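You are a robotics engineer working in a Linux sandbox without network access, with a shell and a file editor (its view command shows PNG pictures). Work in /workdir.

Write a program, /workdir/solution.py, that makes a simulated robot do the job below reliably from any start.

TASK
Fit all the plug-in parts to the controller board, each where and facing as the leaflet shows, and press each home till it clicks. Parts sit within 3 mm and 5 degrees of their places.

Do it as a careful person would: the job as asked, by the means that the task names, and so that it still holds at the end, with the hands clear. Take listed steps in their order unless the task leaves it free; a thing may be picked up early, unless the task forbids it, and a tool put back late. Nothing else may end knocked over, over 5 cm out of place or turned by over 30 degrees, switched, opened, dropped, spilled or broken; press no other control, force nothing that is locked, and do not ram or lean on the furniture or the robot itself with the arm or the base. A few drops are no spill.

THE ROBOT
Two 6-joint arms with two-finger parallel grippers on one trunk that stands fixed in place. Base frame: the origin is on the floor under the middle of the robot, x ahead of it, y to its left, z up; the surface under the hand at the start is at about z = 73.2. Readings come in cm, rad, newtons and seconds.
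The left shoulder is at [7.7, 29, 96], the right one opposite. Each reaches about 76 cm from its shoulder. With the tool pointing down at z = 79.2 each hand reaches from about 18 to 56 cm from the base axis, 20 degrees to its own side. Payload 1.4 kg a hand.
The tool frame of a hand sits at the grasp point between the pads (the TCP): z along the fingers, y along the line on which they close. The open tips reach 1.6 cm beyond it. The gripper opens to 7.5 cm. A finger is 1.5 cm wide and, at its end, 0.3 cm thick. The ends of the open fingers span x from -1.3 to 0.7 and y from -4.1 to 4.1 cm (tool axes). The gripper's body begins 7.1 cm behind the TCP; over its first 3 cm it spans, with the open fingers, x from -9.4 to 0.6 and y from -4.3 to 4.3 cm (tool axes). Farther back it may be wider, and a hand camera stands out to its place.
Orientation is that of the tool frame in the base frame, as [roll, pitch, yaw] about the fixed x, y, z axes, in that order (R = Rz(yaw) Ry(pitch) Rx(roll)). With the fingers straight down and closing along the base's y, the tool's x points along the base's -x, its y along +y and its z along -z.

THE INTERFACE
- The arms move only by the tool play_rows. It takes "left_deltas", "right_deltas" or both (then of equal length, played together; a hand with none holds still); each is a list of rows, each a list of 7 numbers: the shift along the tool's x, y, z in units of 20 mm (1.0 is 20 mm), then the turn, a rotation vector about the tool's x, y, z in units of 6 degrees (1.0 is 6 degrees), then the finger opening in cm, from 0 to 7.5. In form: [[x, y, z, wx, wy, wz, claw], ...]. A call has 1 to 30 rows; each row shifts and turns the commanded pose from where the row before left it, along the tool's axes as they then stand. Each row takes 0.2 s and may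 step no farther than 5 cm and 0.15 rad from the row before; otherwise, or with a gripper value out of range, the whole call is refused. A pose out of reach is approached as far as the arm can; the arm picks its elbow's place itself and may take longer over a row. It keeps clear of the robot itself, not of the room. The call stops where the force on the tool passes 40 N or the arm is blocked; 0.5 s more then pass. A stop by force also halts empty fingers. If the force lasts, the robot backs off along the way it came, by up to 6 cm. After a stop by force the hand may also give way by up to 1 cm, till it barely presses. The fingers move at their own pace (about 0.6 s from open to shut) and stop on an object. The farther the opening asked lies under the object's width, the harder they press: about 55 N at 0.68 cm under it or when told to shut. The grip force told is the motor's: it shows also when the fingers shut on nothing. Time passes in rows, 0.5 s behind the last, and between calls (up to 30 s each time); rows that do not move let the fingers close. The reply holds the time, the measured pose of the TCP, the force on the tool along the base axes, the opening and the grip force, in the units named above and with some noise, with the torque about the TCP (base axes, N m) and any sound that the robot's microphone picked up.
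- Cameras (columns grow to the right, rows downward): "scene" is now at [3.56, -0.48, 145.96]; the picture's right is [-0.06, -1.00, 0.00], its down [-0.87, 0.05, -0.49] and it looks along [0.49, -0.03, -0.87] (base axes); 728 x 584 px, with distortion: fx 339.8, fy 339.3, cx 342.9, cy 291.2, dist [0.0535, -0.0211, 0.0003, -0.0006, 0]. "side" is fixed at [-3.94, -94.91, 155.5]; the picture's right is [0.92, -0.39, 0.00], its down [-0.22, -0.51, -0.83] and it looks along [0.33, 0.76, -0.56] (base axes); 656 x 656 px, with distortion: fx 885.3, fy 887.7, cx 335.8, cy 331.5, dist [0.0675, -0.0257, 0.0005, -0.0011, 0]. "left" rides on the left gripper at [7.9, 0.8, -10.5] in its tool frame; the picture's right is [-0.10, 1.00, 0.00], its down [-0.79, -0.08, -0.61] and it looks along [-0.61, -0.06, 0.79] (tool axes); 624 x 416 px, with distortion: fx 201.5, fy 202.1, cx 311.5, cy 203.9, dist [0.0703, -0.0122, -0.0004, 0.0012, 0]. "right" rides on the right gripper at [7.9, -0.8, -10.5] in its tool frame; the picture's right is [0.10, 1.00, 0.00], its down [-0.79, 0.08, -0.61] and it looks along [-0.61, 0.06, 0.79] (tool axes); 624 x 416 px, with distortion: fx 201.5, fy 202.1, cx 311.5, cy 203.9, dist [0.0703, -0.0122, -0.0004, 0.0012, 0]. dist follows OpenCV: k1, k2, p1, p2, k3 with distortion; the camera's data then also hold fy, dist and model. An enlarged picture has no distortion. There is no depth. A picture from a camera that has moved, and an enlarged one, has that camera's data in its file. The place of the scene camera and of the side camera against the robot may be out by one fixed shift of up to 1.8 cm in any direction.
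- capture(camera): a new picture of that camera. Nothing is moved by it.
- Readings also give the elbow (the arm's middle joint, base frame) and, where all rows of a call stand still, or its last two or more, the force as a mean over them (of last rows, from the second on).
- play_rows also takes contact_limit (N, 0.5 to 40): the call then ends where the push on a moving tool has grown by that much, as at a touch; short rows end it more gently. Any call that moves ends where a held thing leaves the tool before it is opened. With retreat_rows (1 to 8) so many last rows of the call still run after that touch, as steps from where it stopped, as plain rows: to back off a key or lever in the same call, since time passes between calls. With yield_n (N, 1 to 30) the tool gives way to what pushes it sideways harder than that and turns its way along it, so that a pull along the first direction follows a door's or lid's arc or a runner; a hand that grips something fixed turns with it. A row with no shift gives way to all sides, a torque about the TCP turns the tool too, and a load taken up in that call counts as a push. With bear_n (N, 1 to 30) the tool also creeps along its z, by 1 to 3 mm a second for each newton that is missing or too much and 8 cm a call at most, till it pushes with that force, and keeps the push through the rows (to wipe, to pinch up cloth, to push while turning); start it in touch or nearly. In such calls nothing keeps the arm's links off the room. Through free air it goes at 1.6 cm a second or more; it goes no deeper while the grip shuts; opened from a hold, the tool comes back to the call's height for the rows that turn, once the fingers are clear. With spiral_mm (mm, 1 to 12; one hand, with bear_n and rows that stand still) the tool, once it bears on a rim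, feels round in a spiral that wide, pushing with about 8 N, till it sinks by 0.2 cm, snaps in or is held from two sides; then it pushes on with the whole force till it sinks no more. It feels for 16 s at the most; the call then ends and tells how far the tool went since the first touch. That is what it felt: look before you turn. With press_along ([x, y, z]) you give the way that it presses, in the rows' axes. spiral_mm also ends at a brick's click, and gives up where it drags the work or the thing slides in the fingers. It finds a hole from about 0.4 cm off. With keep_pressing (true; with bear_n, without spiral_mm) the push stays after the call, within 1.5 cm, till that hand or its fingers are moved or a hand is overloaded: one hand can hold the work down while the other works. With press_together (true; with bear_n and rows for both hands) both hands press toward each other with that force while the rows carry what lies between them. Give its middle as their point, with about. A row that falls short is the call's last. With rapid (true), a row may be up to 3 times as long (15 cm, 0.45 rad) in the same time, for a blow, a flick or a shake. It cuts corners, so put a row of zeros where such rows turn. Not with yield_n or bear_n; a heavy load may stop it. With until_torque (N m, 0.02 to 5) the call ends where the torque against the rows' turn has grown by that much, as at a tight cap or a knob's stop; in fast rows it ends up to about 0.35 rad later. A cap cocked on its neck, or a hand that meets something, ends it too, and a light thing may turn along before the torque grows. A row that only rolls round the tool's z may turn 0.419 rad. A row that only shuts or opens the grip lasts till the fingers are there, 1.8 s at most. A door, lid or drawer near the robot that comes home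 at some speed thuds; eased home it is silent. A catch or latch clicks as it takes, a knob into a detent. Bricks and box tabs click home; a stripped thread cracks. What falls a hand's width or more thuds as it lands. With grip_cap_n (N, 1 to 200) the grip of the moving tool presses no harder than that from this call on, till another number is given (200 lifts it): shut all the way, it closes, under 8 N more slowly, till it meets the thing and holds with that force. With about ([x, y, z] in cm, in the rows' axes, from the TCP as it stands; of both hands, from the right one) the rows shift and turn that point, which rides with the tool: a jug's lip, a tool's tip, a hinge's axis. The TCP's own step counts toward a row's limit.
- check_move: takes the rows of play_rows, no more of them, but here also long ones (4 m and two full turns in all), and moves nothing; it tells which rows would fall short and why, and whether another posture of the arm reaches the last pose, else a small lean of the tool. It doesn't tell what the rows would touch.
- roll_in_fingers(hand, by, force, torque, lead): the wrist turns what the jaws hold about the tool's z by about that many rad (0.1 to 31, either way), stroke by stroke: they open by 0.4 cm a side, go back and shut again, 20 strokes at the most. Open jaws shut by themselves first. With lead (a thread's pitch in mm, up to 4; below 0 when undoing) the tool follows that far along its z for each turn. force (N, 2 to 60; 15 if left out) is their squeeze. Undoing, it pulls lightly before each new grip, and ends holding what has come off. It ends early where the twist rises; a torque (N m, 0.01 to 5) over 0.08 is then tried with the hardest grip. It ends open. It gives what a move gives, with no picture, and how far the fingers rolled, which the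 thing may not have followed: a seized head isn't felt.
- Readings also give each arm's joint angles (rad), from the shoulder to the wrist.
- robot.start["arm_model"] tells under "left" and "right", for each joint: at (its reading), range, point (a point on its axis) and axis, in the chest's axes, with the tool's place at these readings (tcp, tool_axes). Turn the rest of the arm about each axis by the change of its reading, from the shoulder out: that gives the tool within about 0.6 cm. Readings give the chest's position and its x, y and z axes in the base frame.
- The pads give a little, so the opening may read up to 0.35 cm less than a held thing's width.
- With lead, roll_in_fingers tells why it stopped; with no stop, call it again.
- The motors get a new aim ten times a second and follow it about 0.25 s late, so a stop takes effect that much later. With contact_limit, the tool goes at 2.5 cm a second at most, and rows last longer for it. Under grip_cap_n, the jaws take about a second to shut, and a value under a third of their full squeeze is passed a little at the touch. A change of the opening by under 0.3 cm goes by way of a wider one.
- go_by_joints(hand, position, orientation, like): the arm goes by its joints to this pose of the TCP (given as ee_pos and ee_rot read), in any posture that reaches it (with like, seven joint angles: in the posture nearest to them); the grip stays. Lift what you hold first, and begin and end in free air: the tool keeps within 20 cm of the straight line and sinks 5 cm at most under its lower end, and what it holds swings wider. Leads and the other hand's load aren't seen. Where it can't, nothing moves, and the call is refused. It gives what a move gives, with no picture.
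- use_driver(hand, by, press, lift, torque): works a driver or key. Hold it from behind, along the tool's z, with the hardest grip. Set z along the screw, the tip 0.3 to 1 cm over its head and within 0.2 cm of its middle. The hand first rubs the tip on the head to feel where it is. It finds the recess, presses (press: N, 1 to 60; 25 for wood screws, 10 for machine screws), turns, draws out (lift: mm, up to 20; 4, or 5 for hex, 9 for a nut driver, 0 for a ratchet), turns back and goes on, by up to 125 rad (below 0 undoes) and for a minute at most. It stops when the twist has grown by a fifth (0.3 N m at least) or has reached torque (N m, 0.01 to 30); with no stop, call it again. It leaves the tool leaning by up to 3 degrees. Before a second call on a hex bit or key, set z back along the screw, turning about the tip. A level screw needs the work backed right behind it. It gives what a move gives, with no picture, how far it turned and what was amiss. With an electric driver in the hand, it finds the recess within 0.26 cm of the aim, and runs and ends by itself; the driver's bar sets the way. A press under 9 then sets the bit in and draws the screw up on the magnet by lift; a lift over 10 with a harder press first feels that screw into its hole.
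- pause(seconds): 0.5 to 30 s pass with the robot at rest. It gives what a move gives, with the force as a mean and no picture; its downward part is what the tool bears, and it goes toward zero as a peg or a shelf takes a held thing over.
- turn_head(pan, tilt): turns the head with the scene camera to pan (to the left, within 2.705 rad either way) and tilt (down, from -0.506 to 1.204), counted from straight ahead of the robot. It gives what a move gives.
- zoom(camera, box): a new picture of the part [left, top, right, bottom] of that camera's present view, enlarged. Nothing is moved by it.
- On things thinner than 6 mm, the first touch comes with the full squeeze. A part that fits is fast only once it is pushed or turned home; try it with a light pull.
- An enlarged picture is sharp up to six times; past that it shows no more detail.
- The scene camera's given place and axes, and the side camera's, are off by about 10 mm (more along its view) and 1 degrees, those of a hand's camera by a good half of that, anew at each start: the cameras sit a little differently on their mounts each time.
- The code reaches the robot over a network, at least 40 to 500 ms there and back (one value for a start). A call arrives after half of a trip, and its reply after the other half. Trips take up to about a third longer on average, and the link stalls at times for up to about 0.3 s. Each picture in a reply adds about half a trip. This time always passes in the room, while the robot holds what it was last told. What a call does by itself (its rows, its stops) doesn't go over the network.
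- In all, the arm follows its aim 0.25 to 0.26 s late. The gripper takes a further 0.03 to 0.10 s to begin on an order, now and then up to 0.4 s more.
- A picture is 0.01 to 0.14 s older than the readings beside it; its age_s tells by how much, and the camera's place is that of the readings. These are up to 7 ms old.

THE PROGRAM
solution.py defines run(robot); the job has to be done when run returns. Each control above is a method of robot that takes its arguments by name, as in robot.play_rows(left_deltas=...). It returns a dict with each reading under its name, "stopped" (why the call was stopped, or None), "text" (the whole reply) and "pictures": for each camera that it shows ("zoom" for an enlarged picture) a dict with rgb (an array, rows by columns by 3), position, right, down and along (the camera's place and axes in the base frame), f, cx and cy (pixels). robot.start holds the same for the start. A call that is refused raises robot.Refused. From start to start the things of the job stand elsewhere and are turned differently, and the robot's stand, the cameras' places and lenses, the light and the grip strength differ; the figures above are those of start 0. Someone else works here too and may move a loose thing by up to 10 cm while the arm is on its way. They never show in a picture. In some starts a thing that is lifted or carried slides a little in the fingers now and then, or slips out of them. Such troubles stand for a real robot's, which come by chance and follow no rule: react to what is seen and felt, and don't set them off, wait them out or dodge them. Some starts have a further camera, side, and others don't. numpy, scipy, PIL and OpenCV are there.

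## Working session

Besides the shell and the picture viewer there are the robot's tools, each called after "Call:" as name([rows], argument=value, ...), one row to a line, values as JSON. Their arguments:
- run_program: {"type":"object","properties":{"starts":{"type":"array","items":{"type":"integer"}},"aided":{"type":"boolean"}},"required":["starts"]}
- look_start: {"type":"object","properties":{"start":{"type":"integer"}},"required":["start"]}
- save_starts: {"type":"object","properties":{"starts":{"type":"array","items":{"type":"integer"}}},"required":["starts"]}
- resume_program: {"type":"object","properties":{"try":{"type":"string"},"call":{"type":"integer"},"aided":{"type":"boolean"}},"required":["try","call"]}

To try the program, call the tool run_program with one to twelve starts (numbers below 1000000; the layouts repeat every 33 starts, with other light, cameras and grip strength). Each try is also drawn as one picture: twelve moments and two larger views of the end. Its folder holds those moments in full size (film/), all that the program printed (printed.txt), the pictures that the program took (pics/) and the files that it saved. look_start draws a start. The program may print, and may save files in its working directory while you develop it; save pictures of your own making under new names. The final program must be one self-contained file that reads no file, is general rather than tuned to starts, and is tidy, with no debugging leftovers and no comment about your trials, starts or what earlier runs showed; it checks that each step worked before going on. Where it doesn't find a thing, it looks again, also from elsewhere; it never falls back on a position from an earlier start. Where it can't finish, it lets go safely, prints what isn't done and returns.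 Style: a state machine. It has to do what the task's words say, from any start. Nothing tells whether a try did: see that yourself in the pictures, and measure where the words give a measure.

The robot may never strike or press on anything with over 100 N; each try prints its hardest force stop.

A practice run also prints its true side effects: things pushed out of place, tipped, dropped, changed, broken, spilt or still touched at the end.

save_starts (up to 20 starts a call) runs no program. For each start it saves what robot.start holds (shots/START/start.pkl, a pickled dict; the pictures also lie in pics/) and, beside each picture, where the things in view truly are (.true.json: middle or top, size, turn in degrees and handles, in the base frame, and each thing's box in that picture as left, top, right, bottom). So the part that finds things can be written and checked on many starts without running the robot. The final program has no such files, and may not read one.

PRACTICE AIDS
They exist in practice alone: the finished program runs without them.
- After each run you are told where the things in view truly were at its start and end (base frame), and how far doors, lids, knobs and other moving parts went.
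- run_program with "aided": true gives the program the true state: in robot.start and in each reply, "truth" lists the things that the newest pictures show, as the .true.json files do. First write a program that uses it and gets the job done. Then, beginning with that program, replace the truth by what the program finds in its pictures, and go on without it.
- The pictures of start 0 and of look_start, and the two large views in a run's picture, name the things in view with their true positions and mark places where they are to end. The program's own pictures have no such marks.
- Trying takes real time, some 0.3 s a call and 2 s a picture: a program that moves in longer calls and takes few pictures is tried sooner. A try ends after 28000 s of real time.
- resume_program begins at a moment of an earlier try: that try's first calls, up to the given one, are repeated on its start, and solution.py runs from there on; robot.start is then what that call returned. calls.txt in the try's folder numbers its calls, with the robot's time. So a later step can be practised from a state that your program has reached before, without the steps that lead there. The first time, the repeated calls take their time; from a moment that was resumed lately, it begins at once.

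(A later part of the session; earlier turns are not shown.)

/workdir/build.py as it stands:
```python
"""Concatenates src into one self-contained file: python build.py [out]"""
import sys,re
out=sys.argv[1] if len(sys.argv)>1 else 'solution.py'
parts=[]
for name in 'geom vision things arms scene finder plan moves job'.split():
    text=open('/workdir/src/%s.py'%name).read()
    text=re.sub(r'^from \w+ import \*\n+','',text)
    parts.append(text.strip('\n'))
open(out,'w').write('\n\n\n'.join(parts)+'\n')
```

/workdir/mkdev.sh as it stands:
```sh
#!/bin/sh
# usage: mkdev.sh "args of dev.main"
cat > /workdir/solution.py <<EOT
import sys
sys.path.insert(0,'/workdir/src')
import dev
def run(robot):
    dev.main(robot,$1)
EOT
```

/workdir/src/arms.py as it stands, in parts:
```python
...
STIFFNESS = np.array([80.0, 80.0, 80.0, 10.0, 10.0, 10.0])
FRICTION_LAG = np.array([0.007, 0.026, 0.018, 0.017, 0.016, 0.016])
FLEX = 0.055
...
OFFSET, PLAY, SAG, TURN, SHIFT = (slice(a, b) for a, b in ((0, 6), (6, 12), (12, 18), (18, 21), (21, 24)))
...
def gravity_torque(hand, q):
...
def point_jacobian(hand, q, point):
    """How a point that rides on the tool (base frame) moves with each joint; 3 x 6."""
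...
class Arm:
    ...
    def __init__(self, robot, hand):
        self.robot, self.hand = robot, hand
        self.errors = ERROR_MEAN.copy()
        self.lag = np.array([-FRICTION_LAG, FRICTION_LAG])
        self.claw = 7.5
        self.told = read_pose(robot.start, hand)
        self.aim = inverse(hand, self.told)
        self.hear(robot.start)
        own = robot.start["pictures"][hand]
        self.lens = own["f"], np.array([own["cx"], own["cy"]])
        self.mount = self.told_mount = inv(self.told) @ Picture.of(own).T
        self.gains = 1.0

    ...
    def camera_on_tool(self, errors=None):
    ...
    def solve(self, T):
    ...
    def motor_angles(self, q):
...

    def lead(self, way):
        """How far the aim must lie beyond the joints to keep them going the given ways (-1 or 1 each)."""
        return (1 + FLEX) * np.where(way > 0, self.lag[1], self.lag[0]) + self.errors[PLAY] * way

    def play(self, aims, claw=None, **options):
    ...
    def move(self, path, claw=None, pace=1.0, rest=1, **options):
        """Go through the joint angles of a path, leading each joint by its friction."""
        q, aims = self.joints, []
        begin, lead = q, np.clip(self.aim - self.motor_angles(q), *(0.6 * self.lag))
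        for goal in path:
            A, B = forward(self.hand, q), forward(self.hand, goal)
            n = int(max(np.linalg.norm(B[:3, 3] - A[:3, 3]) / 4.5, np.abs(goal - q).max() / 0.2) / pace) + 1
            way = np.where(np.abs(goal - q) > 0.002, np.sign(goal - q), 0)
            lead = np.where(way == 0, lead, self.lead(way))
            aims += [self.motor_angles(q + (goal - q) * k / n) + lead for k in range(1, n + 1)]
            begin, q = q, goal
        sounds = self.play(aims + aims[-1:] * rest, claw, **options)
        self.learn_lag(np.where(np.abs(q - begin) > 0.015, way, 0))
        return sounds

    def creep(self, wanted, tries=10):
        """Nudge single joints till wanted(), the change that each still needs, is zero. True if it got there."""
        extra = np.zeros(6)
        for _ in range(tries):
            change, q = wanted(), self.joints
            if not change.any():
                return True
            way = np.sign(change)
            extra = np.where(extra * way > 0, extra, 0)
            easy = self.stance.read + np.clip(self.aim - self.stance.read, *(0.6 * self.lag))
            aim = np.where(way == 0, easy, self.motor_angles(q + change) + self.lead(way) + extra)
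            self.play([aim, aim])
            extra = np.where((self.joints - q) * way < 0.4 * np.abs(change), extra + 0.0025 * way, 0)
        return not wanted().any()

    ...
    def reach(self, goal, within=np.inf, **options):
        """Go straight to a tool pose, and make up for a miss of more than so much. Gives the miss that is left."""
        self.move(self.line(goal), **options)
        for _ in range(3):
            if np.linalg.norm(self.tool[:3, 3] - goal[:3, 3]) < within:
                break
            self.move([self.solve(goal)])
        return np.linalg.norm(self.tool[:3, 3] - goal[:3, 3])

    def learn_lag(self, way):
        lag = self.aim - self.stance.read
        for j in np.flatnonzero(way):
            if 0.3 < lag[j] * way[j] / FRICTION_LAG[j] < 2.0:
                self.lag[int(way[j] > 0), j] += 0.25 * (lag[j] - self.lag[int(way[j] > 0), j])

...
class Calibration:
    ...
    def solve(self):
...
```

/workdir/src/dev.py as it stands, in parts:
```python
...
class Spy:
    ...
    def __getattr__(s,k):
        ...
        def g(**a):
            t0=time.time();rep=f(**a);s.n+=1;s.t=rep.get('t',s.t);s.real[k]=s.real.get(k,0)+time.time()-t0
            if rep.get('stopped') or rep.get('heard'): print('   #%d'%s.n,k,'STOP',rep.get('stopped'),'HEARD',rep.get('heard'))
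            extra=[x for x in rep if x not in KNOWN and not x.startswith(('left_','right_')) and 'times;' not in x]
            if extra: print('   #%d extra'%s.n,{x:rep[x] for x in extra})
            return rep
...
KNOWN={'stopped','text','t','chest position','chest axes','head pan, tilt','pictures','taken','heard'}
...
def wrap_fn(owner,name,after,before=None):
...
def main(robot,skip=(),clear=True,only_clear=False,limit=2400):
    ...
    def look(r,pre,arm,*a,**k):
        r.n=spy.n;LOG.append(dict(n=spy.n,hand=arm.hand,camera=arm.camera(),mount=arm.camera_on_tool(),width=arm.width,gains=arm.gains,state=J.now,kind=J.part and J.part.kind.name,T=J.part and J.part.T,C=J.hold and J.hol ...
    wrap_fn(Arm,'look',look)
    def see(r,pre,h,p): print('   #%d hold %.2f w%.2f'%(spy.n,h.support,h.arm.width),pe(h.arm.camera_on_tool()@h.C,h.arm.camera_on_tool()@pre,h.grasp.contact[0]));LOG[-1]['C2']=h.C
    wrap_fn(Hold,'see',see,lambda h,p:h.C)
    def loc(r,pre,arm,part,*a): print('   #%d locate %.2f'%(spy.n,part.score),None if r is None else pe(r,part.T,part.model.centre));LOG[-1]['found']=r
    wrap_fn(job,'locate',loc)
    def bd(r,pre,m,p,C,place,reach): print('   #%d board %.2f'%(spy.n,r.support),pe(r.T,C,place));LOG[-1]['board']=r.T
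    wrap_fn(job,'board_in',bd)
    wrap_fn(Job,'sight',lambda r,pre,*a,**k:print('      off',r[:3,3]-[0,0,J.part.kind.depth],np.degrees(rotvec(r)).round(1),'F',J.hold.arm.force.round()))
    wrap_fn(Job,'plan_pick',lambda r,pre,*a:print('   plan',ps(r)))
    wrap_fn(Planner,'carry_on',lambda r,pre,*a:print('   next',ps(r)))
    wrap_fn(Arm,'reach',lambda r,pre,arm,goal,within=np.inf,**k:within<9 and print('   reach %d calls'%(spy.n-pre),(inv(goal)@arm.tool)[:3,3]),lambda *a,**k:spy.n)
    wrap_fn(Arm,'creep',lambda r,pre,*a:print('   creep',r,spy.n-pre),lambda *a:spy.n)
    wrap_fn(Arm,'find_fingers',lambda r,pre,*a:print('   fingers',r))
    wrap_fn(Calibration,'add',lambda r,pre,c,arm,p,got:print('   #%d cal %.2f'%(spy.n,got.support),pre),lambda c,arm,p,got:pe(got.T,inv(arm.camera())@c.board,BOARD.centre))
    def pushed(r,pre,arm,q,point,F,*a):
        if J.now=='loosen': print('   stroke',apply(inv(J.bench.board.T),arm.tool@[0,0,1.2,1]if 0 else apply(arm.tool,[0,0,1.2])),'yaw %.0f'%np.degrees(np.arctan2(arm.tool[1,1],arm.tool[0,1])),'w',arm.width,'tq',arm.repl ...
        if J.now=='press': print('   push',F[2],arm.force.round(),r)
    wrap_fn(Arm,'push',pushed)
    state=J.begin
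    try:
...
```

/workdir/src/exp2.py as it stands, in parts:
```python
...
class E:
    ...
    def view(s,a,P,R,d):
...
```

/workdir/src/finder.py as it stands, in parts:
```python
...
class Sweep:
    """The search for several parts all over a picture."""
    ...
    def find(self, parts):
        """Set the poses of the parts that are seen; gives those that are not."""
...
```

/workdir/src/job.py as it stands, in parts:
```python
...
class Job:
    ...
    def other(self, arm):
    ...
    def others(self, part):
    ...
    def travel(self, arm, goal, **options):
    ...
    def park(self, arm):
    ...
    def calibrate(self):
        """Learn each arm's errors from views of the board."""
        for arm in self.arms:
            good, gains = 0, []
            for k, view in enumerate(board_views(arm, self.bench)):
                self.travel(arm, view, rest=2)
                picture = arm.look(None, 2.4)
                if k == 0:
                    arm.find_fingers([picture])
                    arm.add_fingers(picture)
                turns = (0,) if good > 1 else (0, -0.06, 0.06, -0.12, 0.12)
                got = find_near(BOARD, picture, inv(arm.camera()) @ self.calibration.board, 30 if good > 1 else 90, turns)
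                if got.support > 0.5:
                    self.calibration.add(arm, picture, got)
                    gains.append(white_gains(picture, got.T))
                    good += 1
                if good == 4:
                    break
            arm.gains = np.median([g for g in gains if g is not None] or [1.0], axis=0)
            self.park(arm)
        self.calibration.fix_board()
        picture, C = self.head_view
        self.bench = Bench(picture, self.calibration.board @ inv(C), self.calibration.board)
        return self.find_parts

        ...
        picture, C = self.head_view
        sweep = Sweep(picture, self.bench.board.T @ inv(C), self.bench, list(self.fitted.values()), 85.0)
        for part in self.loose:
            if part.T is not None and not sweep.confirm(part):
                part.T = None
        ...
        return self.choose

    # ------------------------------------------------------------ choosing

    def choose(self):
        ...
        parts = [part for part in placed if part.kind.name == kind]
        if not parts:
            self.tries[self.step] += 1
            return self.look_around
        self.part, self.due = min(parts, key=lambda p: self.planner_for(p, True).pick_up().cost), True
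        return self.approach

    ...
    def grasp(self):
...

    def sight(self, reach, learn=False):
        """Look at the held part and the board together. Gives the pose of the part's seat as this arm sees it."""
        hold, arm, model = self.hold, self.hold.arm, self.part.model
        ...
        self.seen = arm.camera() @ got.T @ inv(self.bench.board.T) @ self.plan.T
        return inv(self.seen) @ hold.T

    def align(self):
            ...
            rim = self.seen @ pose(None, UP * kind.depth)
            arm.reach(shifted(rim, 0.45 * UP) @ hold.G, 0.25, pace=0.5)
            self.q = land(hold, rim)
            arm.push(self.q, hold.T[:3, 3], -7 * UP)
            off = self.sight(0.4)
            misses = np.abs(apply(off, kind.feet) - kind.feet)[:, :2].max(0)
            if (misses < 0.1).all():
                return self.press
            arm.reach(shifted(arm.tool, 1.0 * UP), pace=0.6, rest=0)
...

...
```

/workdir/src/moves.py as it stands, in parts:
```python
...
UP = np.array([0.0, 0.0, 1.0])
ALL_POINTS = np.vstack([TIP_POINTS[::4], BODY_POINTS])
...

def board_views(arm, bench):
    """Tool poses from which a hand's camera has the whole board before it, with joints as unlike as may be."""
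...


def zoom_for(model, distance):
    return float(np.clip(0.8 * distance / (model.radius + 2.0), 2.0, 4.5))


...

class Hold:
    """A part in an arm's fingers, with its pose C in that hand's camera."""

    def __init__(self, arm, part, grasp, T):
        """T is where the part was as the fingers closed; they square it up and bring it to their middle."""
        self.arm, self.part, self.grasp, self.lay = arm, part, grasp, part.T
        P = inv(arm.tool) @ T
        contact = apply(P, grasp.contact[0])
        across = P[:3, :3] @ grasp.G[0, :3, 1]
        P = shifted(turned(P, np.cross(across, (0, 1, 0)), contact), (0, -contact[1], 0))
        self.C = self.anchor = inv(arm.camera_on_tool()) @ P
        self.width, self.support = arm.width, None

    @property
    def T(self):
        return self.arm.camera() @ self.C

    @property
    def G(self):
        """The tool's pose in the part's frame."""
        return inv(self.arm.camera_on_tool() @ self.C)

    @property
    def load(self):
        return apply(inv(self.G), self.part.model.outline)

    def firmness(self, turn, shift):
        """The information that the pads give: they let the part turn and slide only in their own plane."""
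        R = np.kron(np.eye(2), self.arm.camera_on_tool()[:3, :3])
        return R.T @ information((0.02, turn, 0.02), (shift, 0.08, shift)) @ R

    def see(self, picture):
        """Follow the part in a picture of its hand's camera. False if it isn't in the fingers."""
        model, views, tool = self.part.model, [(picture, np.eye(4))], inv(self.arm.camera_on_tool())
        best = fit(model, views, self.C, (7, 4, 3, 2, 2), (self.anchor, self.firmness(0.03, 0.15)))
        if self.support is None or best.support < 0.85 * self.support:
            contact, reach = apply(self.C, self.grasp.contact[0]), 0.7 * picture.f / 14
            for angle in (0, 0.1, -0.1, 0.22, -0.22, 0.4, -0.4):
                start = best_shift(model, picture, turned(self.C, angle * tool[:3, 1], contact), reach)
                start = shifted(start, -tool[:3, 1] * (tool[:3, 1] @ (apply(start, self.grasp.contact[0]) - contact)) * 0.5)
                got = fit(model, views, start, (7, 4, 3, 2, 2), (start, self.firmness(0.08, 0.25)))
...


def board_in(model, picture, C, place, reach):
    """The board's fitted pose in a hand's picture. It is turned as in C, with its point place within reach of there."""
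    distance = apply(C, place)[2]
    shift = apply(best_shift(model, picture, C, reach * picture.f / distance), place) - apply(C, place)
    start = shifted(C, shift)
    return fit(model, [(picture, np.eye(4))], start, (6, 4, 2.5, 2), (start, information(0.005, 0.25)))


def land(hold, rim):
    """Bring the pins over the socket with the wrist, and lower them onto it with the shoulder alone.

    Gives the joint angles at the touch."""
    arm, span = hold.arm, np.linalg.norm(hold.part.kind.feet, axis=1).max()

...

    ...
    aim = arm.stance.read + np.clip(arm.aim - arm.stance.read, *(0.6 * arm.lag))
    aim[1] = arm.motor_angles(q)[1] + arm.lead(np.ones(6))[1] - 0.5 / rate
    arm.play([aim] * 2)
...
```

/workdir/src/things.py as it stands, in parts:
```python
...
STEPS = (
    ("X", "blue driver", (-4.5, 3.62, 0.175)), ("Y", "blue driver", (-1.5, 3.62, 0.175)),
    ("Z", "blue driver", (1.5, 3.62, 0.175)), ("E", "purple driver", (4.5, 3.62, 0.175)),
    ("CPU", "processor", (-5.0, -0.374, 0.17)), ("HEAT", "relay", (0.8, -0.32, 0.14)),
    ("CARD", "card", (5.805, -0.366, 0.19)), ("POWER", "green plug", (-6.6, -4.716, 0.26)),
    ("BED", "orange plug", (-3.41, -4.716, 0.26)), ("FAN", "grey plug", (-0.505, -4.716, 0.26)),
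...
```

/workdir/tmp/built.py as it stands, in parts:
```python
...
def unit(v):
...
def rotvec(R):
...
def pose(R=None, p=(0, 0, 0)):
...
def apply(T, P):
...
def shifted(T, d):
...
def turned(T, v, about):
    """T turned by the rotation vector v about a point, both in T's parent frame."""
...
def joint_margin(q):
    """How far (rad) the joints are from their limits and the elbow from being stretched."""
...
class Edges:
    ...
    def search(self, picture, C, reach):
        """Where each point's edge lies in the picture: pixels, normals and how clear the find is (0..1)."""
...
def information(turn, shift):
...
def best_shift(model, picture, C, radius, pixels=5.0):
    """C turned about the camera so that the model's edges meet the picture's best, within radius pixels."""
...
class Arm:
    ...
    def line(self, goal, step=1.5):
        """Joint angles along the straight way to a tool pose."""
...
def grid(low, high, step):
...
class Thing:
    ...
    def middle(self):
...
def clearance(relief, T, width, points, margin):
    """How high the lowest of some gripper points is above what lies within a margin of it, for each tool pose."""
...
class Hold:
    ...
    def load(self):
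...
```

Call:
run_program(starts=[27])

```text
start 27: the program ran to its end; ended at 437 s after 292 calls; force stops 0; side effects: none; picture: runs/024_start27/film.png
truly, at the start (base frame, cm): stepper driver middle [51.9, 13.8, 74.3], turned 131.0 degrees; stepper driver middle [29.1, 27.4, 74.3], turned -157.0 degrees; stepper driver middle [59.6, 19.4, 74.3], turned -125.0 degrees; stepper driver middle [60.5, 10.2, 74.3], turned -80.0 degrees; processor module middle [33.9, 14.8, 74.1], turned 29.0 degrees; relay middle [35.4, -4.1, 74.9], turned 49.0 degrees; memory card middle [54.8, 28.0, 75.0], turned -90.0 degrees; terminal plug middle [59.9, -5.7, 74.2], turned 78.0 degrees; terminal plug middle [60.2, -12.6, 74.2], turned -50.0 degrees; terminal plug middle [35.0, -32.1, 74.2], turned -116.0 degrees; flat fuse middle [60.5, -20.7, 73.4], turned -108.0 degrees; flat fuse middle [40.3, -39.8, 73.4], turned 21.0 degrees; fan bridge middle [60.3, -32.3, 75.2], turned 69.0 degrees; nozzle pack middle [47.5, 44.5, 74.1], turned -170.0 degrees
truly, at the end (base frame, cm): stepper driver middle [51.9, 13.8, 74.3], turned 131.0 degrees; stepper driver middle [29.1, 27.4, 74.3], turned -157.0 degrees; stepper driver middle [59.6, 19.4, 74.3], turned -125.0 degrees; stepper driver middle [60.5, 10.2, 74.3], turned -80.0 degrees; processor module middle [33.9, 14.8, 74.1], turned 29.0 degrees; relay middle [35.4, -4.1, 74.9], turned 49.0 degrees; memory card middle [54.8, 28.0, 75.0], turned -90.0 degrees; terminal plug middle [59.9, -5.7, 74.2], turned 78.0 degrees; terminal plug middle [60.2, -12.6, 74.2], turned -50.0 degrees; terminal plug middle [35.0, -32.1, 74.2], turned -116.0 degrees; flat fuse middle [60.5, -20.7, 73.4], turned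 -108.0 degrees; flat fuse middle [40.3, -39.8, 73.4], turned 21.0 degrees; fan bridge middle [60.3, -32.3, 75.2], turned 69.0 degrees; teal spares box right lid wing middle [36.8, 64.5, 73.3], turned to 0.0 degrees (shut 90.0, open 0.0); nozzle pack middle [47.5, 44.5, 74.1], turned -170.0 degrees; teal spares box lid flap middle [47.0, 56.0, 73.3], turned to 0.0 degrees (shut 90.0, open 0.0)
truly, parts that move: teal spares box right lid wing turns from 90 (shut) to 0 (open) degrees: 0 at the start, 0 to 0 on the way, 0 at the end; teal spares box lid flap turns from 90 (shut) to 0 (open) degrees: 0 at the start, 0 to 0 on the way, 0 at the end
```

```bash
cd /workdir; cat > tmp/mv.py <<'EOF'
import pickle,numpy as np
np.set_printoptions(precision=1,suppress=True,linewidth=200)
R=pickle.load(open('runs/024_start27/moves.pkl','rb'))
for kind in ('far','down','fix'):
  for e in range(3):
    r=[x for x in R if x['kind']==kind and x['ease']==e]
    m=np.array([x['miss']*x['way'] for x in r])*1000;P=np.array([x['p'] for x in r])*10
    print(kind,e,'mean',m.mean(0),'sd',m.std(0),'p mm',P.mean(0),P.std(0),'rms %.1f'%np.sqrt((P**2).sum(1).mean()))
    r=[x for x in r if 'p2' in x]
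    if r:
        m=np.array([x['miss2']*x['way'] for x in r])*1000;P=np.array([x['p2'] for x in r])*10
        print('   later','mean',m.mean(0),'sd',m.std(0),'p mm',P.mean(0),P.std(0),'rms %.1f'%np.sqrt((P**2).sum(1).mean()))
import cv2
im=np.full((900,1500,3),255,np.uint8)
for j in range(6):
    x0,y0=500*(j%3),450*(j//3)
    cv2.line(im,(x0+250,y0),(x0+250,y0+450),(0,0,0));cv2.line(im,(x0,y0+225),(x0+500,y0+225),(0,0,0))
    for g in (-.02,-.01,.01,.02): cv2.line(im,(x0,int(y0+225-g*6000)),(x0+500,int(y0+225-g*6000)),(200,200,200))
    for g in (.003,.01,.03,.1,.3):
        for s in (-1,1): u=int(x0+250+s*38*np.arcsinh(g/.003));cv2.line(im,(u,y0),(u,y0+450),(220,220,220))
    for x in R:
        c=[(0,0,255),(0,160,0),(255,0,0)][x['ease']]
        cv2.circle(im,(int(x0+250+38*np.arcsinh(x['d'][j]/.003)),int(y0+225-6000*x['lag'][j])),3,c,-1 if x['hand']=='left' else 1)
cv2.imwrite('tmp/m.jpg',im)
EOF
python tmp/mv.py
```

```text
far 0 mean [ 9.7 -0.4 -5.9 -8.9 -3.6 -8.3] sd [ 9.2 10.5 16.1  9.9  4.5  8.1] p mm [-1.1  0.1 -0.7] [4.4 5.2 2.6] rms 7.4
   later mean [ 9.2 -1.4 -6.7 -3.7 -1.3  3.7] sd [ 8.2 10.5 17.4 12.9  2.8  6.3] p mm [-1.7  0.9  0.1] [3.2 4.  2.4] rms 6.0
far 1 mean [-1.6 -2.3  0.8 -5.3 -2.3 -0.9] sd [2.2 6.  9.1 6.1 2.9 3.3] p mm [-0.3 -0.3 -1.9] [1.5 1.6 1.9] rms 3.5
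   later mean [-0.9 -1.8  5.8 -4.1 -1.7  1. ] sd [2.5 5.8 8.8 6.4 2.3 3. ] p mm [-0.5 -0.5 -1.9] [1.9 1.9 2.3] rms 4.1
far 2 mean [-0.2 -1.5 -2.7 -1.8 -1.3  0.3] sd [ 4.2  6.6  9.  11.5  2.6  3.9] p mm [-0.7 -1.1 -1.9] [2.1 1.8 2.3] rms 4.3
   later mean [-0.8 -1.3 -2.8 -4.2 -1.1  2.4] sd [2.6 7.7 9.  6.  2.9 2.5] p mm [-0.8 -0.6 -2. ] [1.9 1.3 2.4] rms 4.0
down 0 mean [-2.2  6.3  4.1 -5.8 -0.3  1.4] sd [4.1 9.3 9.6 7.4 1.6 5.6] p mm [-3.2 -0.7 -3.3] [1.8 2.2 2.4] rms 6.0
   later mean [-2.9  5.2  4.6 -2.1 -0.4  0.1] sd [ 4.3 10.2 10.   8.5  1.7  5.8] p mm [-2.7 -0.6 -3.1] [1.2 1.9 2.6] rms 5.4
down 1 mean [-1.5  3.2  2.8 -3.6 -1.2  2.1] sd [2.3 6.4 7.  6.1 2.1 4.5] p mm [-1.6 -0.7 -1.6] [1.1 1.5 1.5] rms 3.4
   later mean [-1.4  2.7  4.1 -2.6 -1.8  2.5] sd [2.2 5.9 5.1 4.9 2.  4.3] p mm [-2.  -0.6 -1.6] [1.2 1.2 1.6] rms 3.5
down 2 mean [-1.   2.6  1.4 -5.3 -1.   2.5] sd [1.9 5.1 6.7 5.9 1.5 3.8] p mm [-1.7 -0.8 -1.1] [1.1 1.1 2.2] rms 3.5
   later mean [-1.2  2.8  1.9 -4.8 -1.2  1.2] sd [1.3 5.1 6.5 4.7 1.6 2.9] p mm [-1.7 -1.  -1.5] [1.  1.1 2. ] rms 3.5
fix 0 mean [-0.9  0.4  0.8 -3.6 -0.   2.4] sd [3.5 7.1 6.  4.4 1.1 5. ] p mm [-0.7 -0.2 -1.5] [2.1 1.5 2.1] rms 3.8
fix 1 mean [-0.9 -2.  -2.4 -3.6 -0.1  1.3] sd [1.8 6.4 5.4 4.3 0.7 3.8] p mm [-0.3 -0.3 -2. ] [1.4 0.9 1.7] rms 3.1
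fix 2 mean [-1.7 -2.4 -1.7 -3.  -0.4  2.3] sd [2.4 6.  5.6 4.8 1.3 3.5] p mm [-0.6 -0.4 -1.4] [1.6 1.  1.9] rms 3.1
```

View /workdir/tmp/m.jpg

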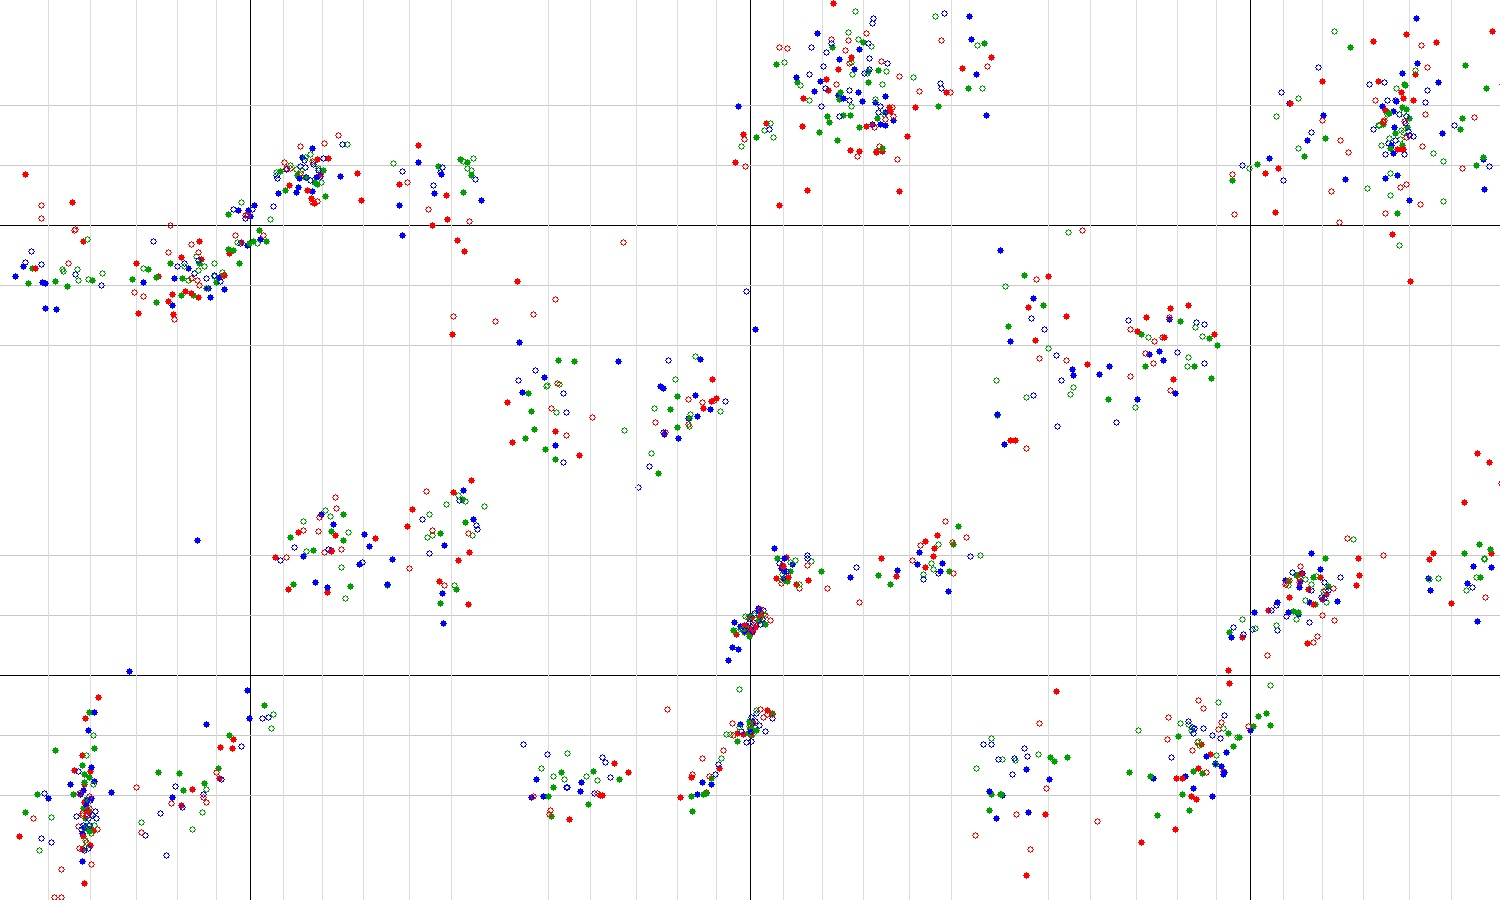

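```bash
cd /workdir; cat > tmp/mv2.py <<'EOF'
import pickle,sys;sys.path.insert(0,'src')
from arms import *
np.set_printoptions(precision=1,suppress=True,linewidth=200)
R=[x for x in pickle.load(open('runs/024_start27/moves.pkl','rb')) if x['ease']>0]
for hand in SIDE:
  for j in range(6):
    r=[x for x in R if x['hand']==hand and abs(x['d'][j])>.008]
    w=np.array([x['way'][j] for x in r]);y=np.array([x['lag'][j] for x in r])*1000
    tau=np.array([gravity_torque(hand,x['q'])[j] for x in r]);q=np.array([x['q'][j]+x['miss'][j] for x in r])
    big=np.array([np.log(abs(x['d'][j])/.05) for x in r])
    def f(*cols):
        A=np.column_stack(cols);c=np.linalg.lstsq(A,y,rcond=None)[0];return np.sqrt(((y-A@c)**2).sum()/(len(y)-len(c))),c
    one=np.ones(len(y));t=tau-tau.mean()
    best=min((f(one,w,np.sin(k*q),np.cos(k*q))[0],k) for k in np.arange(2,200,.5))
    print(hand,j,len(y),'base %.1f'%f(one,w)[0],f(one,w)[1],'load %.1f'%f(one,w,t,t*w)[0],f(one,w,t,t*w)[1],'size %.1f'%f(one,w,w*big)[0],f(one,w,w*big)[1][2:],'cog %.1f k=%.1f'%best)
EOF
python tmp/mv2.py
```

```text
left 0 37 base 2.7 [-1.4  8.4] load 2.8 [-1.4  8.4  0.   0. ] size 2.8 [0.] cog 2.5 k=19.0
left 1 60 base 5.8 [-4.3 26.2] load 3.7 [-5.8 26.8 -0.2  2.3] size 5.8 [0.2] cog 5.4 k=174.5
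left 2 62 base 7.3 [-2.4 19.2] load 7.5 [-2.3 19.1 -1.2  0.8] size 7.4 [-0.3] cog 6.8 k=5.5
left 3 60 base 6.1 [ 0.9 19.4] load 6.0 [ 1.  19.3 -5.2  3.8] size 6.2 [0.6] cog 5.9 k=179.0
left 4 25 base 2.6 [-0.5 18.6] load 2.4 [ -0.4  17.7 -19.2   1.2] size 2.4 [1.1] cog 2.2 k=65.0
left 5 34 base 3.7 [-1.  17.3] load 3.8 [-1.  17.3 -0.   0. ] size 3.5 [0.6] cog 3.2 k=159.0
right 0 34 base 2.0 [1.4 8.3] load 2.1 [1.4 8.3 0.  0. ] size 2.0 [-0.1] cog 1.8 k=23.5
right 1 54 base 5.6 [-2.7 28.5] load 4.6 [-3.7 28.9 -0.   1.8] size 5.7 [-0.3] cog 5.0 k=51.5
right 2 57 base 7.2 [-3.3 19.1] load 7.3 [-3.4 19.  -3.1 -2.6] size 7.1 [-1.6] cog 6.6 k=164.0
right 3 58 base 4.5 [ 0.1 23.7] load 4.6 [ 0.1 23.6 -2.2  0.9] size 4.4 [0.9] cog 4.3 k=170.5
right 4 23 base 2.3 [ 1.2 17.2] load 2.1 [  0.1  17.2   5.3 -21.7] size 2.3 [-0.2] cog 1.9 k=2.0
right 5 35 base 2.7 [ 1.5 14.3] load 2.8 [ 1.5 14.3  0.  -0. ] size 2.6 [0.4] cog 2.3 k=41.5
```

```bash
cd /workdir
python - <<'EOF'
import pickle,sys;sys.path.insert(0,'src')
from arms import *
R=pickle.load(open('runs/024_start27/moves.pkl','rb'))
t=np.array([gravity_torque(x['hand'],x['q']) for x in R]);print(t.mean(0),t.std(0))
from devlib import *
p=load(sorted(glob.glob('runs/023_start27/pics/*zoom.png'))[30]);print(p.size,p.f)
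p=load(sorted(glob.glob('runs/023_start27/pics/*zoom.png'))[9]);print(p.size,p.f)
EOF
```

```text
[ 0.00000000e+00  8.48999273e+00  4.77389371e+00  2.19786867e-01
 -4.15803369e-02  1.48294908e-18] [0.00000000e+00 2.02734226e+00 2.49279458e-01 2.02540493e-01
 7.08954439e-02 2.97938330e-17]
[624 414] 796.6
[624 414] 486.5
```

```bash
cd /workdir; cat > tmp/ed.py <<'EOF'
def sub(fn,*pairs):
    s=open('/workdir/src/'+fn).read()
    for a,b in zip(pairs[::2],pairs[1::2]):
        assert s.count(a)==1,(fn,s.count(a),a)
        s=s.replace(a,b)
    open('/workdir/src/'+fn,'w').write(s)
def between(fn,a,b,new):
    s=open('/workdir/src/'+fn).read()
    assert s.count(a)==1,(fn,s.count(a),a)
    i=s.index(a);j=s.index(b,i) if b else len(s)
    open('/workdir/src/'+fn,'w').write(s[:i]+new+s[j:])
EOF
cat > tmp/e1.py <<'EOF'
from ed import *
sub('arms.py','FRICTION_LAG = np.array([0.007, 0.026, 0.018, 0.017, 0.016, 0.016])',
'''FRICTION_LAG = np.array([0.0085, 0.027, 0.019, 0.02, 0.017, 0.016])
LAG_BIAS = np.array([0.0, -0.004, -0.003, 0.0, 0.0, 0.0])''',
'self.lag = np.array([-FRICTION_LAG, FRICTION_LAG])','self.lag = LAG_BIAS + [-FRICTION_LAG, FRICTION_LAG]',
'''    def lead(self, way):
        """How far the aim must lie beyond the joints to keep them going the given ways (-1 or 1 each)."""
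        return (1 + FLEX) * np.where(way > 0, self.lag[1], self.lag[0]) + self.errors[PLAY] * way
''','''    def load_lag(self, q):
        """How much more than usual the shoulder lags under its load."""
        return 0.002 * (gravity_torque(self.hand, q)[1] - 8.5) * np.eye(6)[1]

    def lead(self, q, way):
        """How far the aim must lie beyond the joints to keep them going the given ways (-1 or 1 each)."""
        return (1 + FLEX) * np.where(way > 0, self.lag[1], self.lag[0]) + (self.errors[PLAY] + self.load_lag(q)) * way
''',
'''leading each joint by its friction."""''','''leading each joint by its friction, and ease to rest."""''',
'''            lead = np.where(way == 0, lead, self.lead(way))
            aims += [self.motor_angles(q + (goal - q) * k / n) + lead for k in range(1, n + 1)]
''','''            lead = np.where(way == 0, lead, self.lead(goal, way))
            steps = np.append(np.arange(1, n), n - np.array((0.4, 0.1, 0) if rest and goal is path[-1] else (0,)))
            aims += [self.motor_angles(q + (goal - q) * k / n) + lead for k in steps]
''',
'self.learn_lag(np.where(np.abs(q - begin) > 0.015, way, 0))','self.learn_lag(np.where(np.abs(q - begin) > 0.01, way, 0) * (rest > 0))',
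'self.motor_angles(q + change) + self.lead(way) + extra','self.motor_angles(q + change) + self.lead(q, way) + extra',
'''        for _ in range(3):
            if np.linalg.norm(self.tool[:3, 3] - goal[:3, 3]) < within:
                break
            self.move([self.solve(goal)])
        return np.linalg.norm(self.tool[:3, 3] - goal[:3, 3])
''','''        if within < np.inf and np.linalg.norm(self.tool[:3, 3] - goal[:3, 3]) > 0.7:
            self.move([self.solve(goal)])
        self.creep(wanted, 3)
''',
'''        """Go straight to a tool pose, and make up for a miss of more than so much. Gives the miss that is left."""
''','''        """Go straight to a tool pose, and make up for a miss of more than so much, with the wrist where it can."""
        def wanted():
            miss, changes = goal[:3, 3] - self.tool[:3, 3], []
            J = point_jacobian(self.hand, self.joints, self.tool[:3, 3])
            for joints in ([], [3, 4], [1, 3, 4], [2, 3, 4], [0, 3, 4]):
                used = J * np.isin(range(6), joints)
                change = np.linalg.solve(used.T @ used + 3 * np.eye(6), used.T @ miss)
                left = np.linalg.norm(miss - J @ change)
                changes.append((max(left, 0.9 * within) + 0.001 * len(joints) + np.abs(change).max(), change))
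                if left < within and len(joints) < 3:
                    break
            change = min(changes, key=lambda c: c[0])[1]
            return np.where(np.abs(change) * np.linalg.norm(J, axis=0) > 0.05, change, 0)

''',
'''        lag = self.aim - self.stance.read
''','''        lag = self.aim - self.stance.read - self.load_lag(self.joints) * way
''',
'self.lag[int(way[j] > 0), j] += 0.25 *','self.lag[int(way[j] > 0), j] += 0.15 *')
sub('arms.py','''                changes.append((max(left, 0.9 * within) + 0.001 * len(joints) + np.abs(change).max(), change))
                if left < within and len(joints) < 3:
                    break
            change = min(changes, key=lambda c: c[0])[1]
''','''                changes.append((left + 10 * np.abs(change).max(), change))
                if left < within and len(joints) < 3:
                    changes = changes[-1:]
                    break
            change = min(changes, key=lambda c: c[0])[1]
''')
sub('moves.py','arm.lead(np.ones(6))[1]','arm.lead(q, np.ones(6))[1]')
between('moves.py','def board_views(arm, bench):','def zoom_for','''def views_of(arm, relief, point, distance):
    """Tool poses from which a hand's camera has a point before it: the easiest one, then with joints as unlike as may be."""
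    views = []
    for yaw, lean, side in itertools.product(np.radians(np.arange(-150, 151, 30)), (-0.35, 0, 0.35), (-0.35, 0, 0.35)):
        R = rz(yaw) @ ry(math.pi - lean) @ rx(side)
        T = pose(R, point - R @ apply(arm.mount, (0, 0, distance)) + R[:, 0] * 4)
        q = arm.solve(T)
        if joint_margin(q) > 0.15 and clearance(relief, T[None], 7.5, ALL_POINTS, 4.0)[0] > 0.18 * distance:
            views.append((T, q))
    chosen = []
    while views and len(chosen) < 7:
        merits = [min((np.linalg.norm((q - p) * (1, 1, 1, 1, 1, 0.5)) for _, p in chosen), default=joint_margin(q) - 0.2 * abs(q[5]))
                  for _, q in views]
        chosen.append(views.pop(int(np.argmax(merits))))
    return [T for T, _ in chosen]


''')
between('moves.py','class Hold:','def board_in','''class Hold:
    """A part in an arm's fingers, with its pose C as fitted in that hand's camera.

    The picture tells its distance poorly; errors holds what its touches on a socket have told of that."""

    def __init__(self, arm, part, grasp, T):
        """T is where the part was as the fingers closed; they square it up and bring it to their middle."""
        self.arm, self.part, self.grasp, self.lay = arm, part, grasp, part.T
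        P = inv(arm.tool) @ T
        contact = apply(P, grasp.contact[0])
        across = P[:3, :3] @ grasp.G[0, :3, 1]
        P = shifted(turned(P, np.cross(across, (0, 1, 0)), contact), (0, -contact[1], 0))
        self.C = self.anchor = inv(arm.camera_on_tool()) @ P
        self.width, self.support, self.errors = arm.width, None, []

    @property
    def sight_line(self):
        return unit(apply(self.C, self.part.model.centre))

    @property
    def in_camera(self):
        return shifted(self.C, self.sight_line * np.median(self.errors[-3:] or 0.0))

    @property
    def T(self):
        return self.arm.camera() @ self.in_camera

    @property
    def G(self):
        """The tool's pose in the part's frame."""
        return inv(self.arm.camera_on_tool() @ self.in_camera)

    @property
    def load(self):
        return apply(inv(self.G), self.part.model.outline)

    def rests_at(self, height):
        """Take in that the lowest of the part's pins stands on something at this height."""
        camera = self.arm.camera()
        gap = apply(camera @ self.C, self.part.kind.feet)[:, 2].min() - height
        if abs(gap) < 0.55:
            self.errors.append(gap / max(-camera[2, :3] @ self.sight_line, 0.6))

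    def firmness(self, turn, shift):
        """The information that the pads give: they let the part turn and slide only in their own plane."""
        R = np.kron(np.eye(2), self.arm.camera_on_tool()[:3, :3])
        return R.T @ information((0.02, turn, 0.02), (shift, 0.08, shift)) @ R

    def see(self, picture):
        """Follow the part in a picture of its hand's camera. False if it isn't in the fingers."""
        model, views, tool = self.part.model, [(picture, np.eye(4))], inv(self.arm.camera_on_tool())
        best = fit(model, views, self.C, (7, 4, 3, 2, 2), (self.anchor, self.firmness(0.03, 0.15)))
        if self.support is None or best.support < 0.85 * self.support:
            contact, reach = apply(self.C, self.grasp.contact[0]), 0.7 * picture.f / 14
            for angle, farther in ((0, 0), (0, -0.4), (0, 0.4), (0.1, 0), (-0.1, 0), (0.22, 0), (-0.22, 0), (0.4, 0), (-0.4, 0)):
                start = shifted(turned(self.C, angle * tool[:3, 1], contact), farther * self.sight_line)
                start = best_shift(model, picture, start, reach)
                start = shifted(start, -tool[:3, 1] * (tool[:3, 1] @ (apply(start, self.grasp.contact[0]) - contact)) * 0.5)
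                got = fit(model, views, start, (7, 4, 3, 2, 2), (start, self.firmness(0.08, 0.25)))
                if got.support > best.support + 0.04 and got.count > 0.5 * best.count:
                    best, self.anchor, self.errors = got, got.T, []
                if best.support > 0.7:
                    break
            if self.support is None:
                self.anchor = best.T
            self.support = best.support
        self.C = best.T
        picture.blockers.append((model, self.C))
        return best.support > 0.33


''')
between('moves.py','def board_in','def land','''def board_in(model, picture, C, place, reach):
    """The board's fitted pose in a hand's picture. It is turned as in C, with its point place likely within reach of there."""
    fits = []
    for radius in np.array([reach, 1.5]) * picture.f / apply(C, place)[2]:
        start = shifted(C, apply(best_shift(model, picture, C, radius), place) - apply(C, place))
        fits.append(fit(model, [(picture, np.eye(4))], start, (6, 4, 2.5, 2), (start, information(0.005, 0.25))))
        if fits[-1].support > 0.5:
            break
    return max(fits, key=lambda got: got.support)


''')
sub('job.py','enumerate(board_views(arm, self.bench))','enumerate(views_of(arm, self.bench.relief, self.bench.board.T[:3, 3], 27))',
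'''            off = self.sight(0.4)
            misses = np.abs(apply(off, kind.feet) - kind.feet)[:, :2].max(0)
''','''            self.sight(0.4)
            hold.rests_at(self.seen[2, 3] + kind.depth - 0.04)
            misses = np.abs(apply(inv(self.seen) @ hold.T, kind.feet) - kind.feet)[:, :2].max(0)
''','arm.reach(shifted(rim, 0.45 * UP) @ hold.G, 0.25, pace=0.5)','arm.reach(shifted(rim, 0.5 * UP) @ hold.G, 0.35, pace=0.5)',
'''        """Look at the held part and the board together. Gives the pose of the part's seat as this arm sees it."""''',
'''        """Look at the held part and the board together, and note the pose of the part's seat as this arm sees it."""''',
'def sight(self, reach, learn=False):','def sight(self, reach):',
'''        return inv(self.seen) @ hold.T
''','',
'''        if not parts:
            self.tries[self.step] += 1
            return self.look_around
''','''        if not parts:
            return self.search
''',
'''    # ------------------------------------------------------------ choosing
''','''    def search(self):
        """Look over the bench from close by for a part that the head's camera hasn't found."""
        self.tries[self.step] += 2
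        part = next(p for p in self.loose if p.kind.name == STEPS[self.step][1])
        board, table = self.bench.board.T, self.bench.table
        places = [np.array([x, y, table]) for x, y in grid((26, board[1, 3] - 40), (63, board[1, 3] + 41), 18).reshape(-1, 2)]
        last = part.ghosts[-1] if part.ghosts else self.bench.foams[0].middle if self.bench.foams else board[:3, 3]
        while places:
            place = places.pop(int(np.argmin([np.linalg.norm(p - last) for p in places])))
            arm = self.arms[int(place[1] < 0)]
            for view in views_of(arm, self.bench.relief, place, 24)[:1]:
                self.park(self.other(arm))
                self.travel(arm, view, claw=7.5, rest=2)
                sweep = Sweep(arm.look(place, 2.4), arm.camera(), self.bench, self.others(part), 26.0)
                if not sweep.find([part]) and part.score > Sweep.SURE:
                    return self.choose
                part.T = None
        part.ghosts = part.ghosts[-1:]
        return self.look_around

    # ------------------------------------------------------------ choosing
''')
sub('dev.py',"""    wrap_fn(Job,'sight',lambda r,pre,*a,**k:print('      off',r[:3,3]-[0,0,J.part.kind.depth],np.degrees(rotvec(r)).round(1),'F',J.hold.arm.force.round()))
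""","""    def off(*a,**k):
        r=inv(J.seen)@J.hold.T;print('      off',r[:3,3]-[0,0,J.part.kind.depth],np.degrees(rotvec(r)).round(1),'F',J.hold.arm.force.round(),np.array(J.hold.errors[-3:]))
    wrap_fn(Job,'sight',off);wrap_fn(Hold,'rests_at',off)
""","wrap_fn(Arm,'creep',lambda r,pre,*a:print('   creep',r,spy.n-pre),lambda *a:spy.n)","wrap_fn(Arm,'creep',lambda r,pre,*a:a[2]>3 and print('   creep',r,spy.n-pre),lambda *a:spy.n)",
"extra=[x for x in rep if x not in KNOWN and not x.startswith(('left_','right_')) and 'times;' not in x]","extra=[x for x in rep if x not in KNOWN and not x.startswith(('left_','right_')) and 'times' not in x]")
EOF
cd tmp; python e1.py; cd ..; grep -h extra runs/023_start27/printed.txt | cut -c1-150 | sed 's/#[0-9]*//' | sed 's/[0-9.]*//g' | sort | uniq -c | sort -rn | head -5; ./mkdev.sh "skip=range(6),limit=700"
```

```text
    139     extra {"right joints allow a turn about the tool's z of": [, -]}
    131     extra {"left joints allow a turn about the tool's z of": [, -]}
    106     extra {' times; it has an f, cx and cy of its own': ''}
```

Call:
run_program(starts=[27])

```text
start 27: the program ran to its end; ended at 704 s after 514 calls; force stops 0; side effects: none; picture: runs/025_start27/film.png
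truly, at the start (base frame, cm): stepper driver middle [51.9, 13.8, 74.3], turned 131.0 degrees; stepper driver middle [29.1, 27.4, 74.3], turned -157.0 degrees; stepper driver middle [59.6, 19.4, 74.3], turned -125.0 degrees; stepper driver middle [60.5, 10.2, 74.3], turned -80.0 degrees; processor module middle [33.9, 14.8, 74.1], turned 29.0 degrees; relay middle [35.4, -4.1, 74.9], turned 49.0 degrees; memory card middle [54.8, 28.0, 75.0], turned -90.0 degrees; terminal plug middle [59.9, -5.7, 74.2], turned 78.0 degrees; terminal plug middle [60.2, -12.6, 74.2], turned -50.0 degrees; terminal plug middle [35.0, -32.1, 74.2], turned -116.0 degrees; flat fuse middle [60.5, -20.7, 73.4], turned -108.0 degrees; flat fuse middle [40.3, -39.8, 73.4], turned 21.0 degrees; fan bridge middle [60.3, -32.3, 75.2], turned 69.0 degrees; nozzle pack middle [47.5, 44.5, 74.1], turned -170.0 degrees
truly, at the end (base frame, cm): stepper driver middle [51.9, 13.8, 74.3], turned 131.0 degrees; stepper driver middle [29.1, 27.4, 74.3], turned -157.0 degrees; stepper driver middle [59.6, 19.4, 74.3], turned -125.0 degrees; stepper driver middle [60.5, 10.2, 74.3], turned -80.0 degrees; processor module middle [33.9, 14.8, 74.1], turned 29.0 degrees; relay middle [35.4, -4.1, 74.9], turned 49.0 degrees; memory card middle [47.1, -6.8, 76.8], turned -90.0 degrees; terminal plug middle [42.8, 5.6, 76.5], turned -89.0 degrees; terminal plug middle [42.8, 2.4, 76.5], turned -90.0 degrees; terminal plug middle [42.8, -0.5, 76.5], turned -90.0 degrees; flat fuse middle [16.0, 0.9, 4.8], turned 147.0 degrees; flat fuse middle [40.3, -39.8, 73.4], turned 21.0 degrees; fan bridge middle [60.3, -32.3, 75.2], turned 69.0 degrees; scrap tray middle [50.5, -51.0, 74.6], turned -90.0 degrees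; hotend leaflet middle [72.3, -71.0, 86.5], turned -90.0 degrees
truly, parts that move: teal spares box right lid wing turns from 90 (shut) to 0 (open) degrees: 0 at the start, 0 to 0 on the way, 0 at the end; teal spares box lid flap turns from 90 (shut) to 0 (open) degrees: 0 at the start, 0 to 0 on the way, 0 at the end; teal spares box left lid wing turns from 90 (shut) to 0 (open) degrees: 0 at the start, 0 to 0 on the way, 0 at the end
   #495 extra {'left hand out of reach, approached as far as the arm can': 'row 1 (row 1: joint 4 at its end (1 is at the shoulder); short by 10.4 cm and 0.384 rad)', "left joints allow a turn about the tool's z of": [0.349, -1.92]}
   #496 extra {"right joints allow a turn about the tool's z of": [1.047, -2.967]}
   #498 extra {'left hand out of reach, approached as far as the arm can': 'row 1 (row 1: joint 4 at its end (1 is at the shoulder); short by 9.9 cm and 0.384 rad)', "left joints allow a turn about the tool's z of": [0.349, -1.92]}
   #499 extra {'right hand out of reach, approached as far as the arm can': "row 6 (row 6: the arm would meet the robot's body; short by 1.2 cm and 0.017 rad)", "right joints allow a turn about the tool's z of": [0.0, -2.443]}
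[500 t667 r583] look_around red fuse
   #501 extra {'left hand out of reach, approached as far as the arm can': 'row 1 (row 1: joint 4 at its end (1 is at the shoulder); short by 10.1 cm and 0.384 rad)', "left joints allow a turn about the tool's z of": [0.349, -1.92]}
   #502 extra {"right joints allow a turn about the tool's z of": [2.094, -2.269]}
[511 t673 r595] find_parts red fuse
    blue driver [30.5 26.7 74.3] tilt 1 yaw -158 score 1.27
    blue driver None
    blue driver None
    purple driver None
    processor [55.8 15.5 74.4] tilt 0 yaw 163 score 0.78
    relay [35.9 -5.1 74.8] tilt 0 yaw 47 score 1.50
    red fuse [ 56.5 -39.8  74.1] tilt 89 yaw 178 score 0.61
    green fuse [ 39.7 -41.   73.3] tilt 88 yaw -158 score 1.75
    bridge [ 59.8 -33.9  75.1] tilt 3 yaw 67 score 1.37
[511 t673 r619] choose 
[511 t673 r619] approach red fuse
   plan 7.9 r y-45+ tip[1.61, 0.0, 3.6] put [31.  8. 73.]
   #512 extra {'left hand out of reach, approached as far as the arm can': 'row 1 (row 1: joint 4 at its end (1 is at the shoulder); short by 10.6 cm and 0.401 rad)', "left joints allow a turn about the tool's z of": [0.349, -1.745]}
   #513 extra {'right hand out of reach, approached as far as the arm can': "row 5 (row 5: the arm can't take that pose from this posture; short by 2.1 cm and 0.087 rad)", "right joints allow a turn about the tool's z of": [0.0, -0.873]}
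   #514 locate 1.18 [-2.  -1.9 -1. ] [ 0.15 -1.16  0.28]
   plan 6.8 r y-30+ tip[-1.52, 0.0, 3.47] put [31.  8. 73.]



real 640 cpu 172 sim 703 calls 514 {'go_by_joints': 1, 'turn_head': 3, 'zoom': 93, 'play_rows': 373} fitted [6, 7, 8, 9] ["50:the card isn't where it was", '307:the board is hidden', '445:the red fuse has slipped']
```

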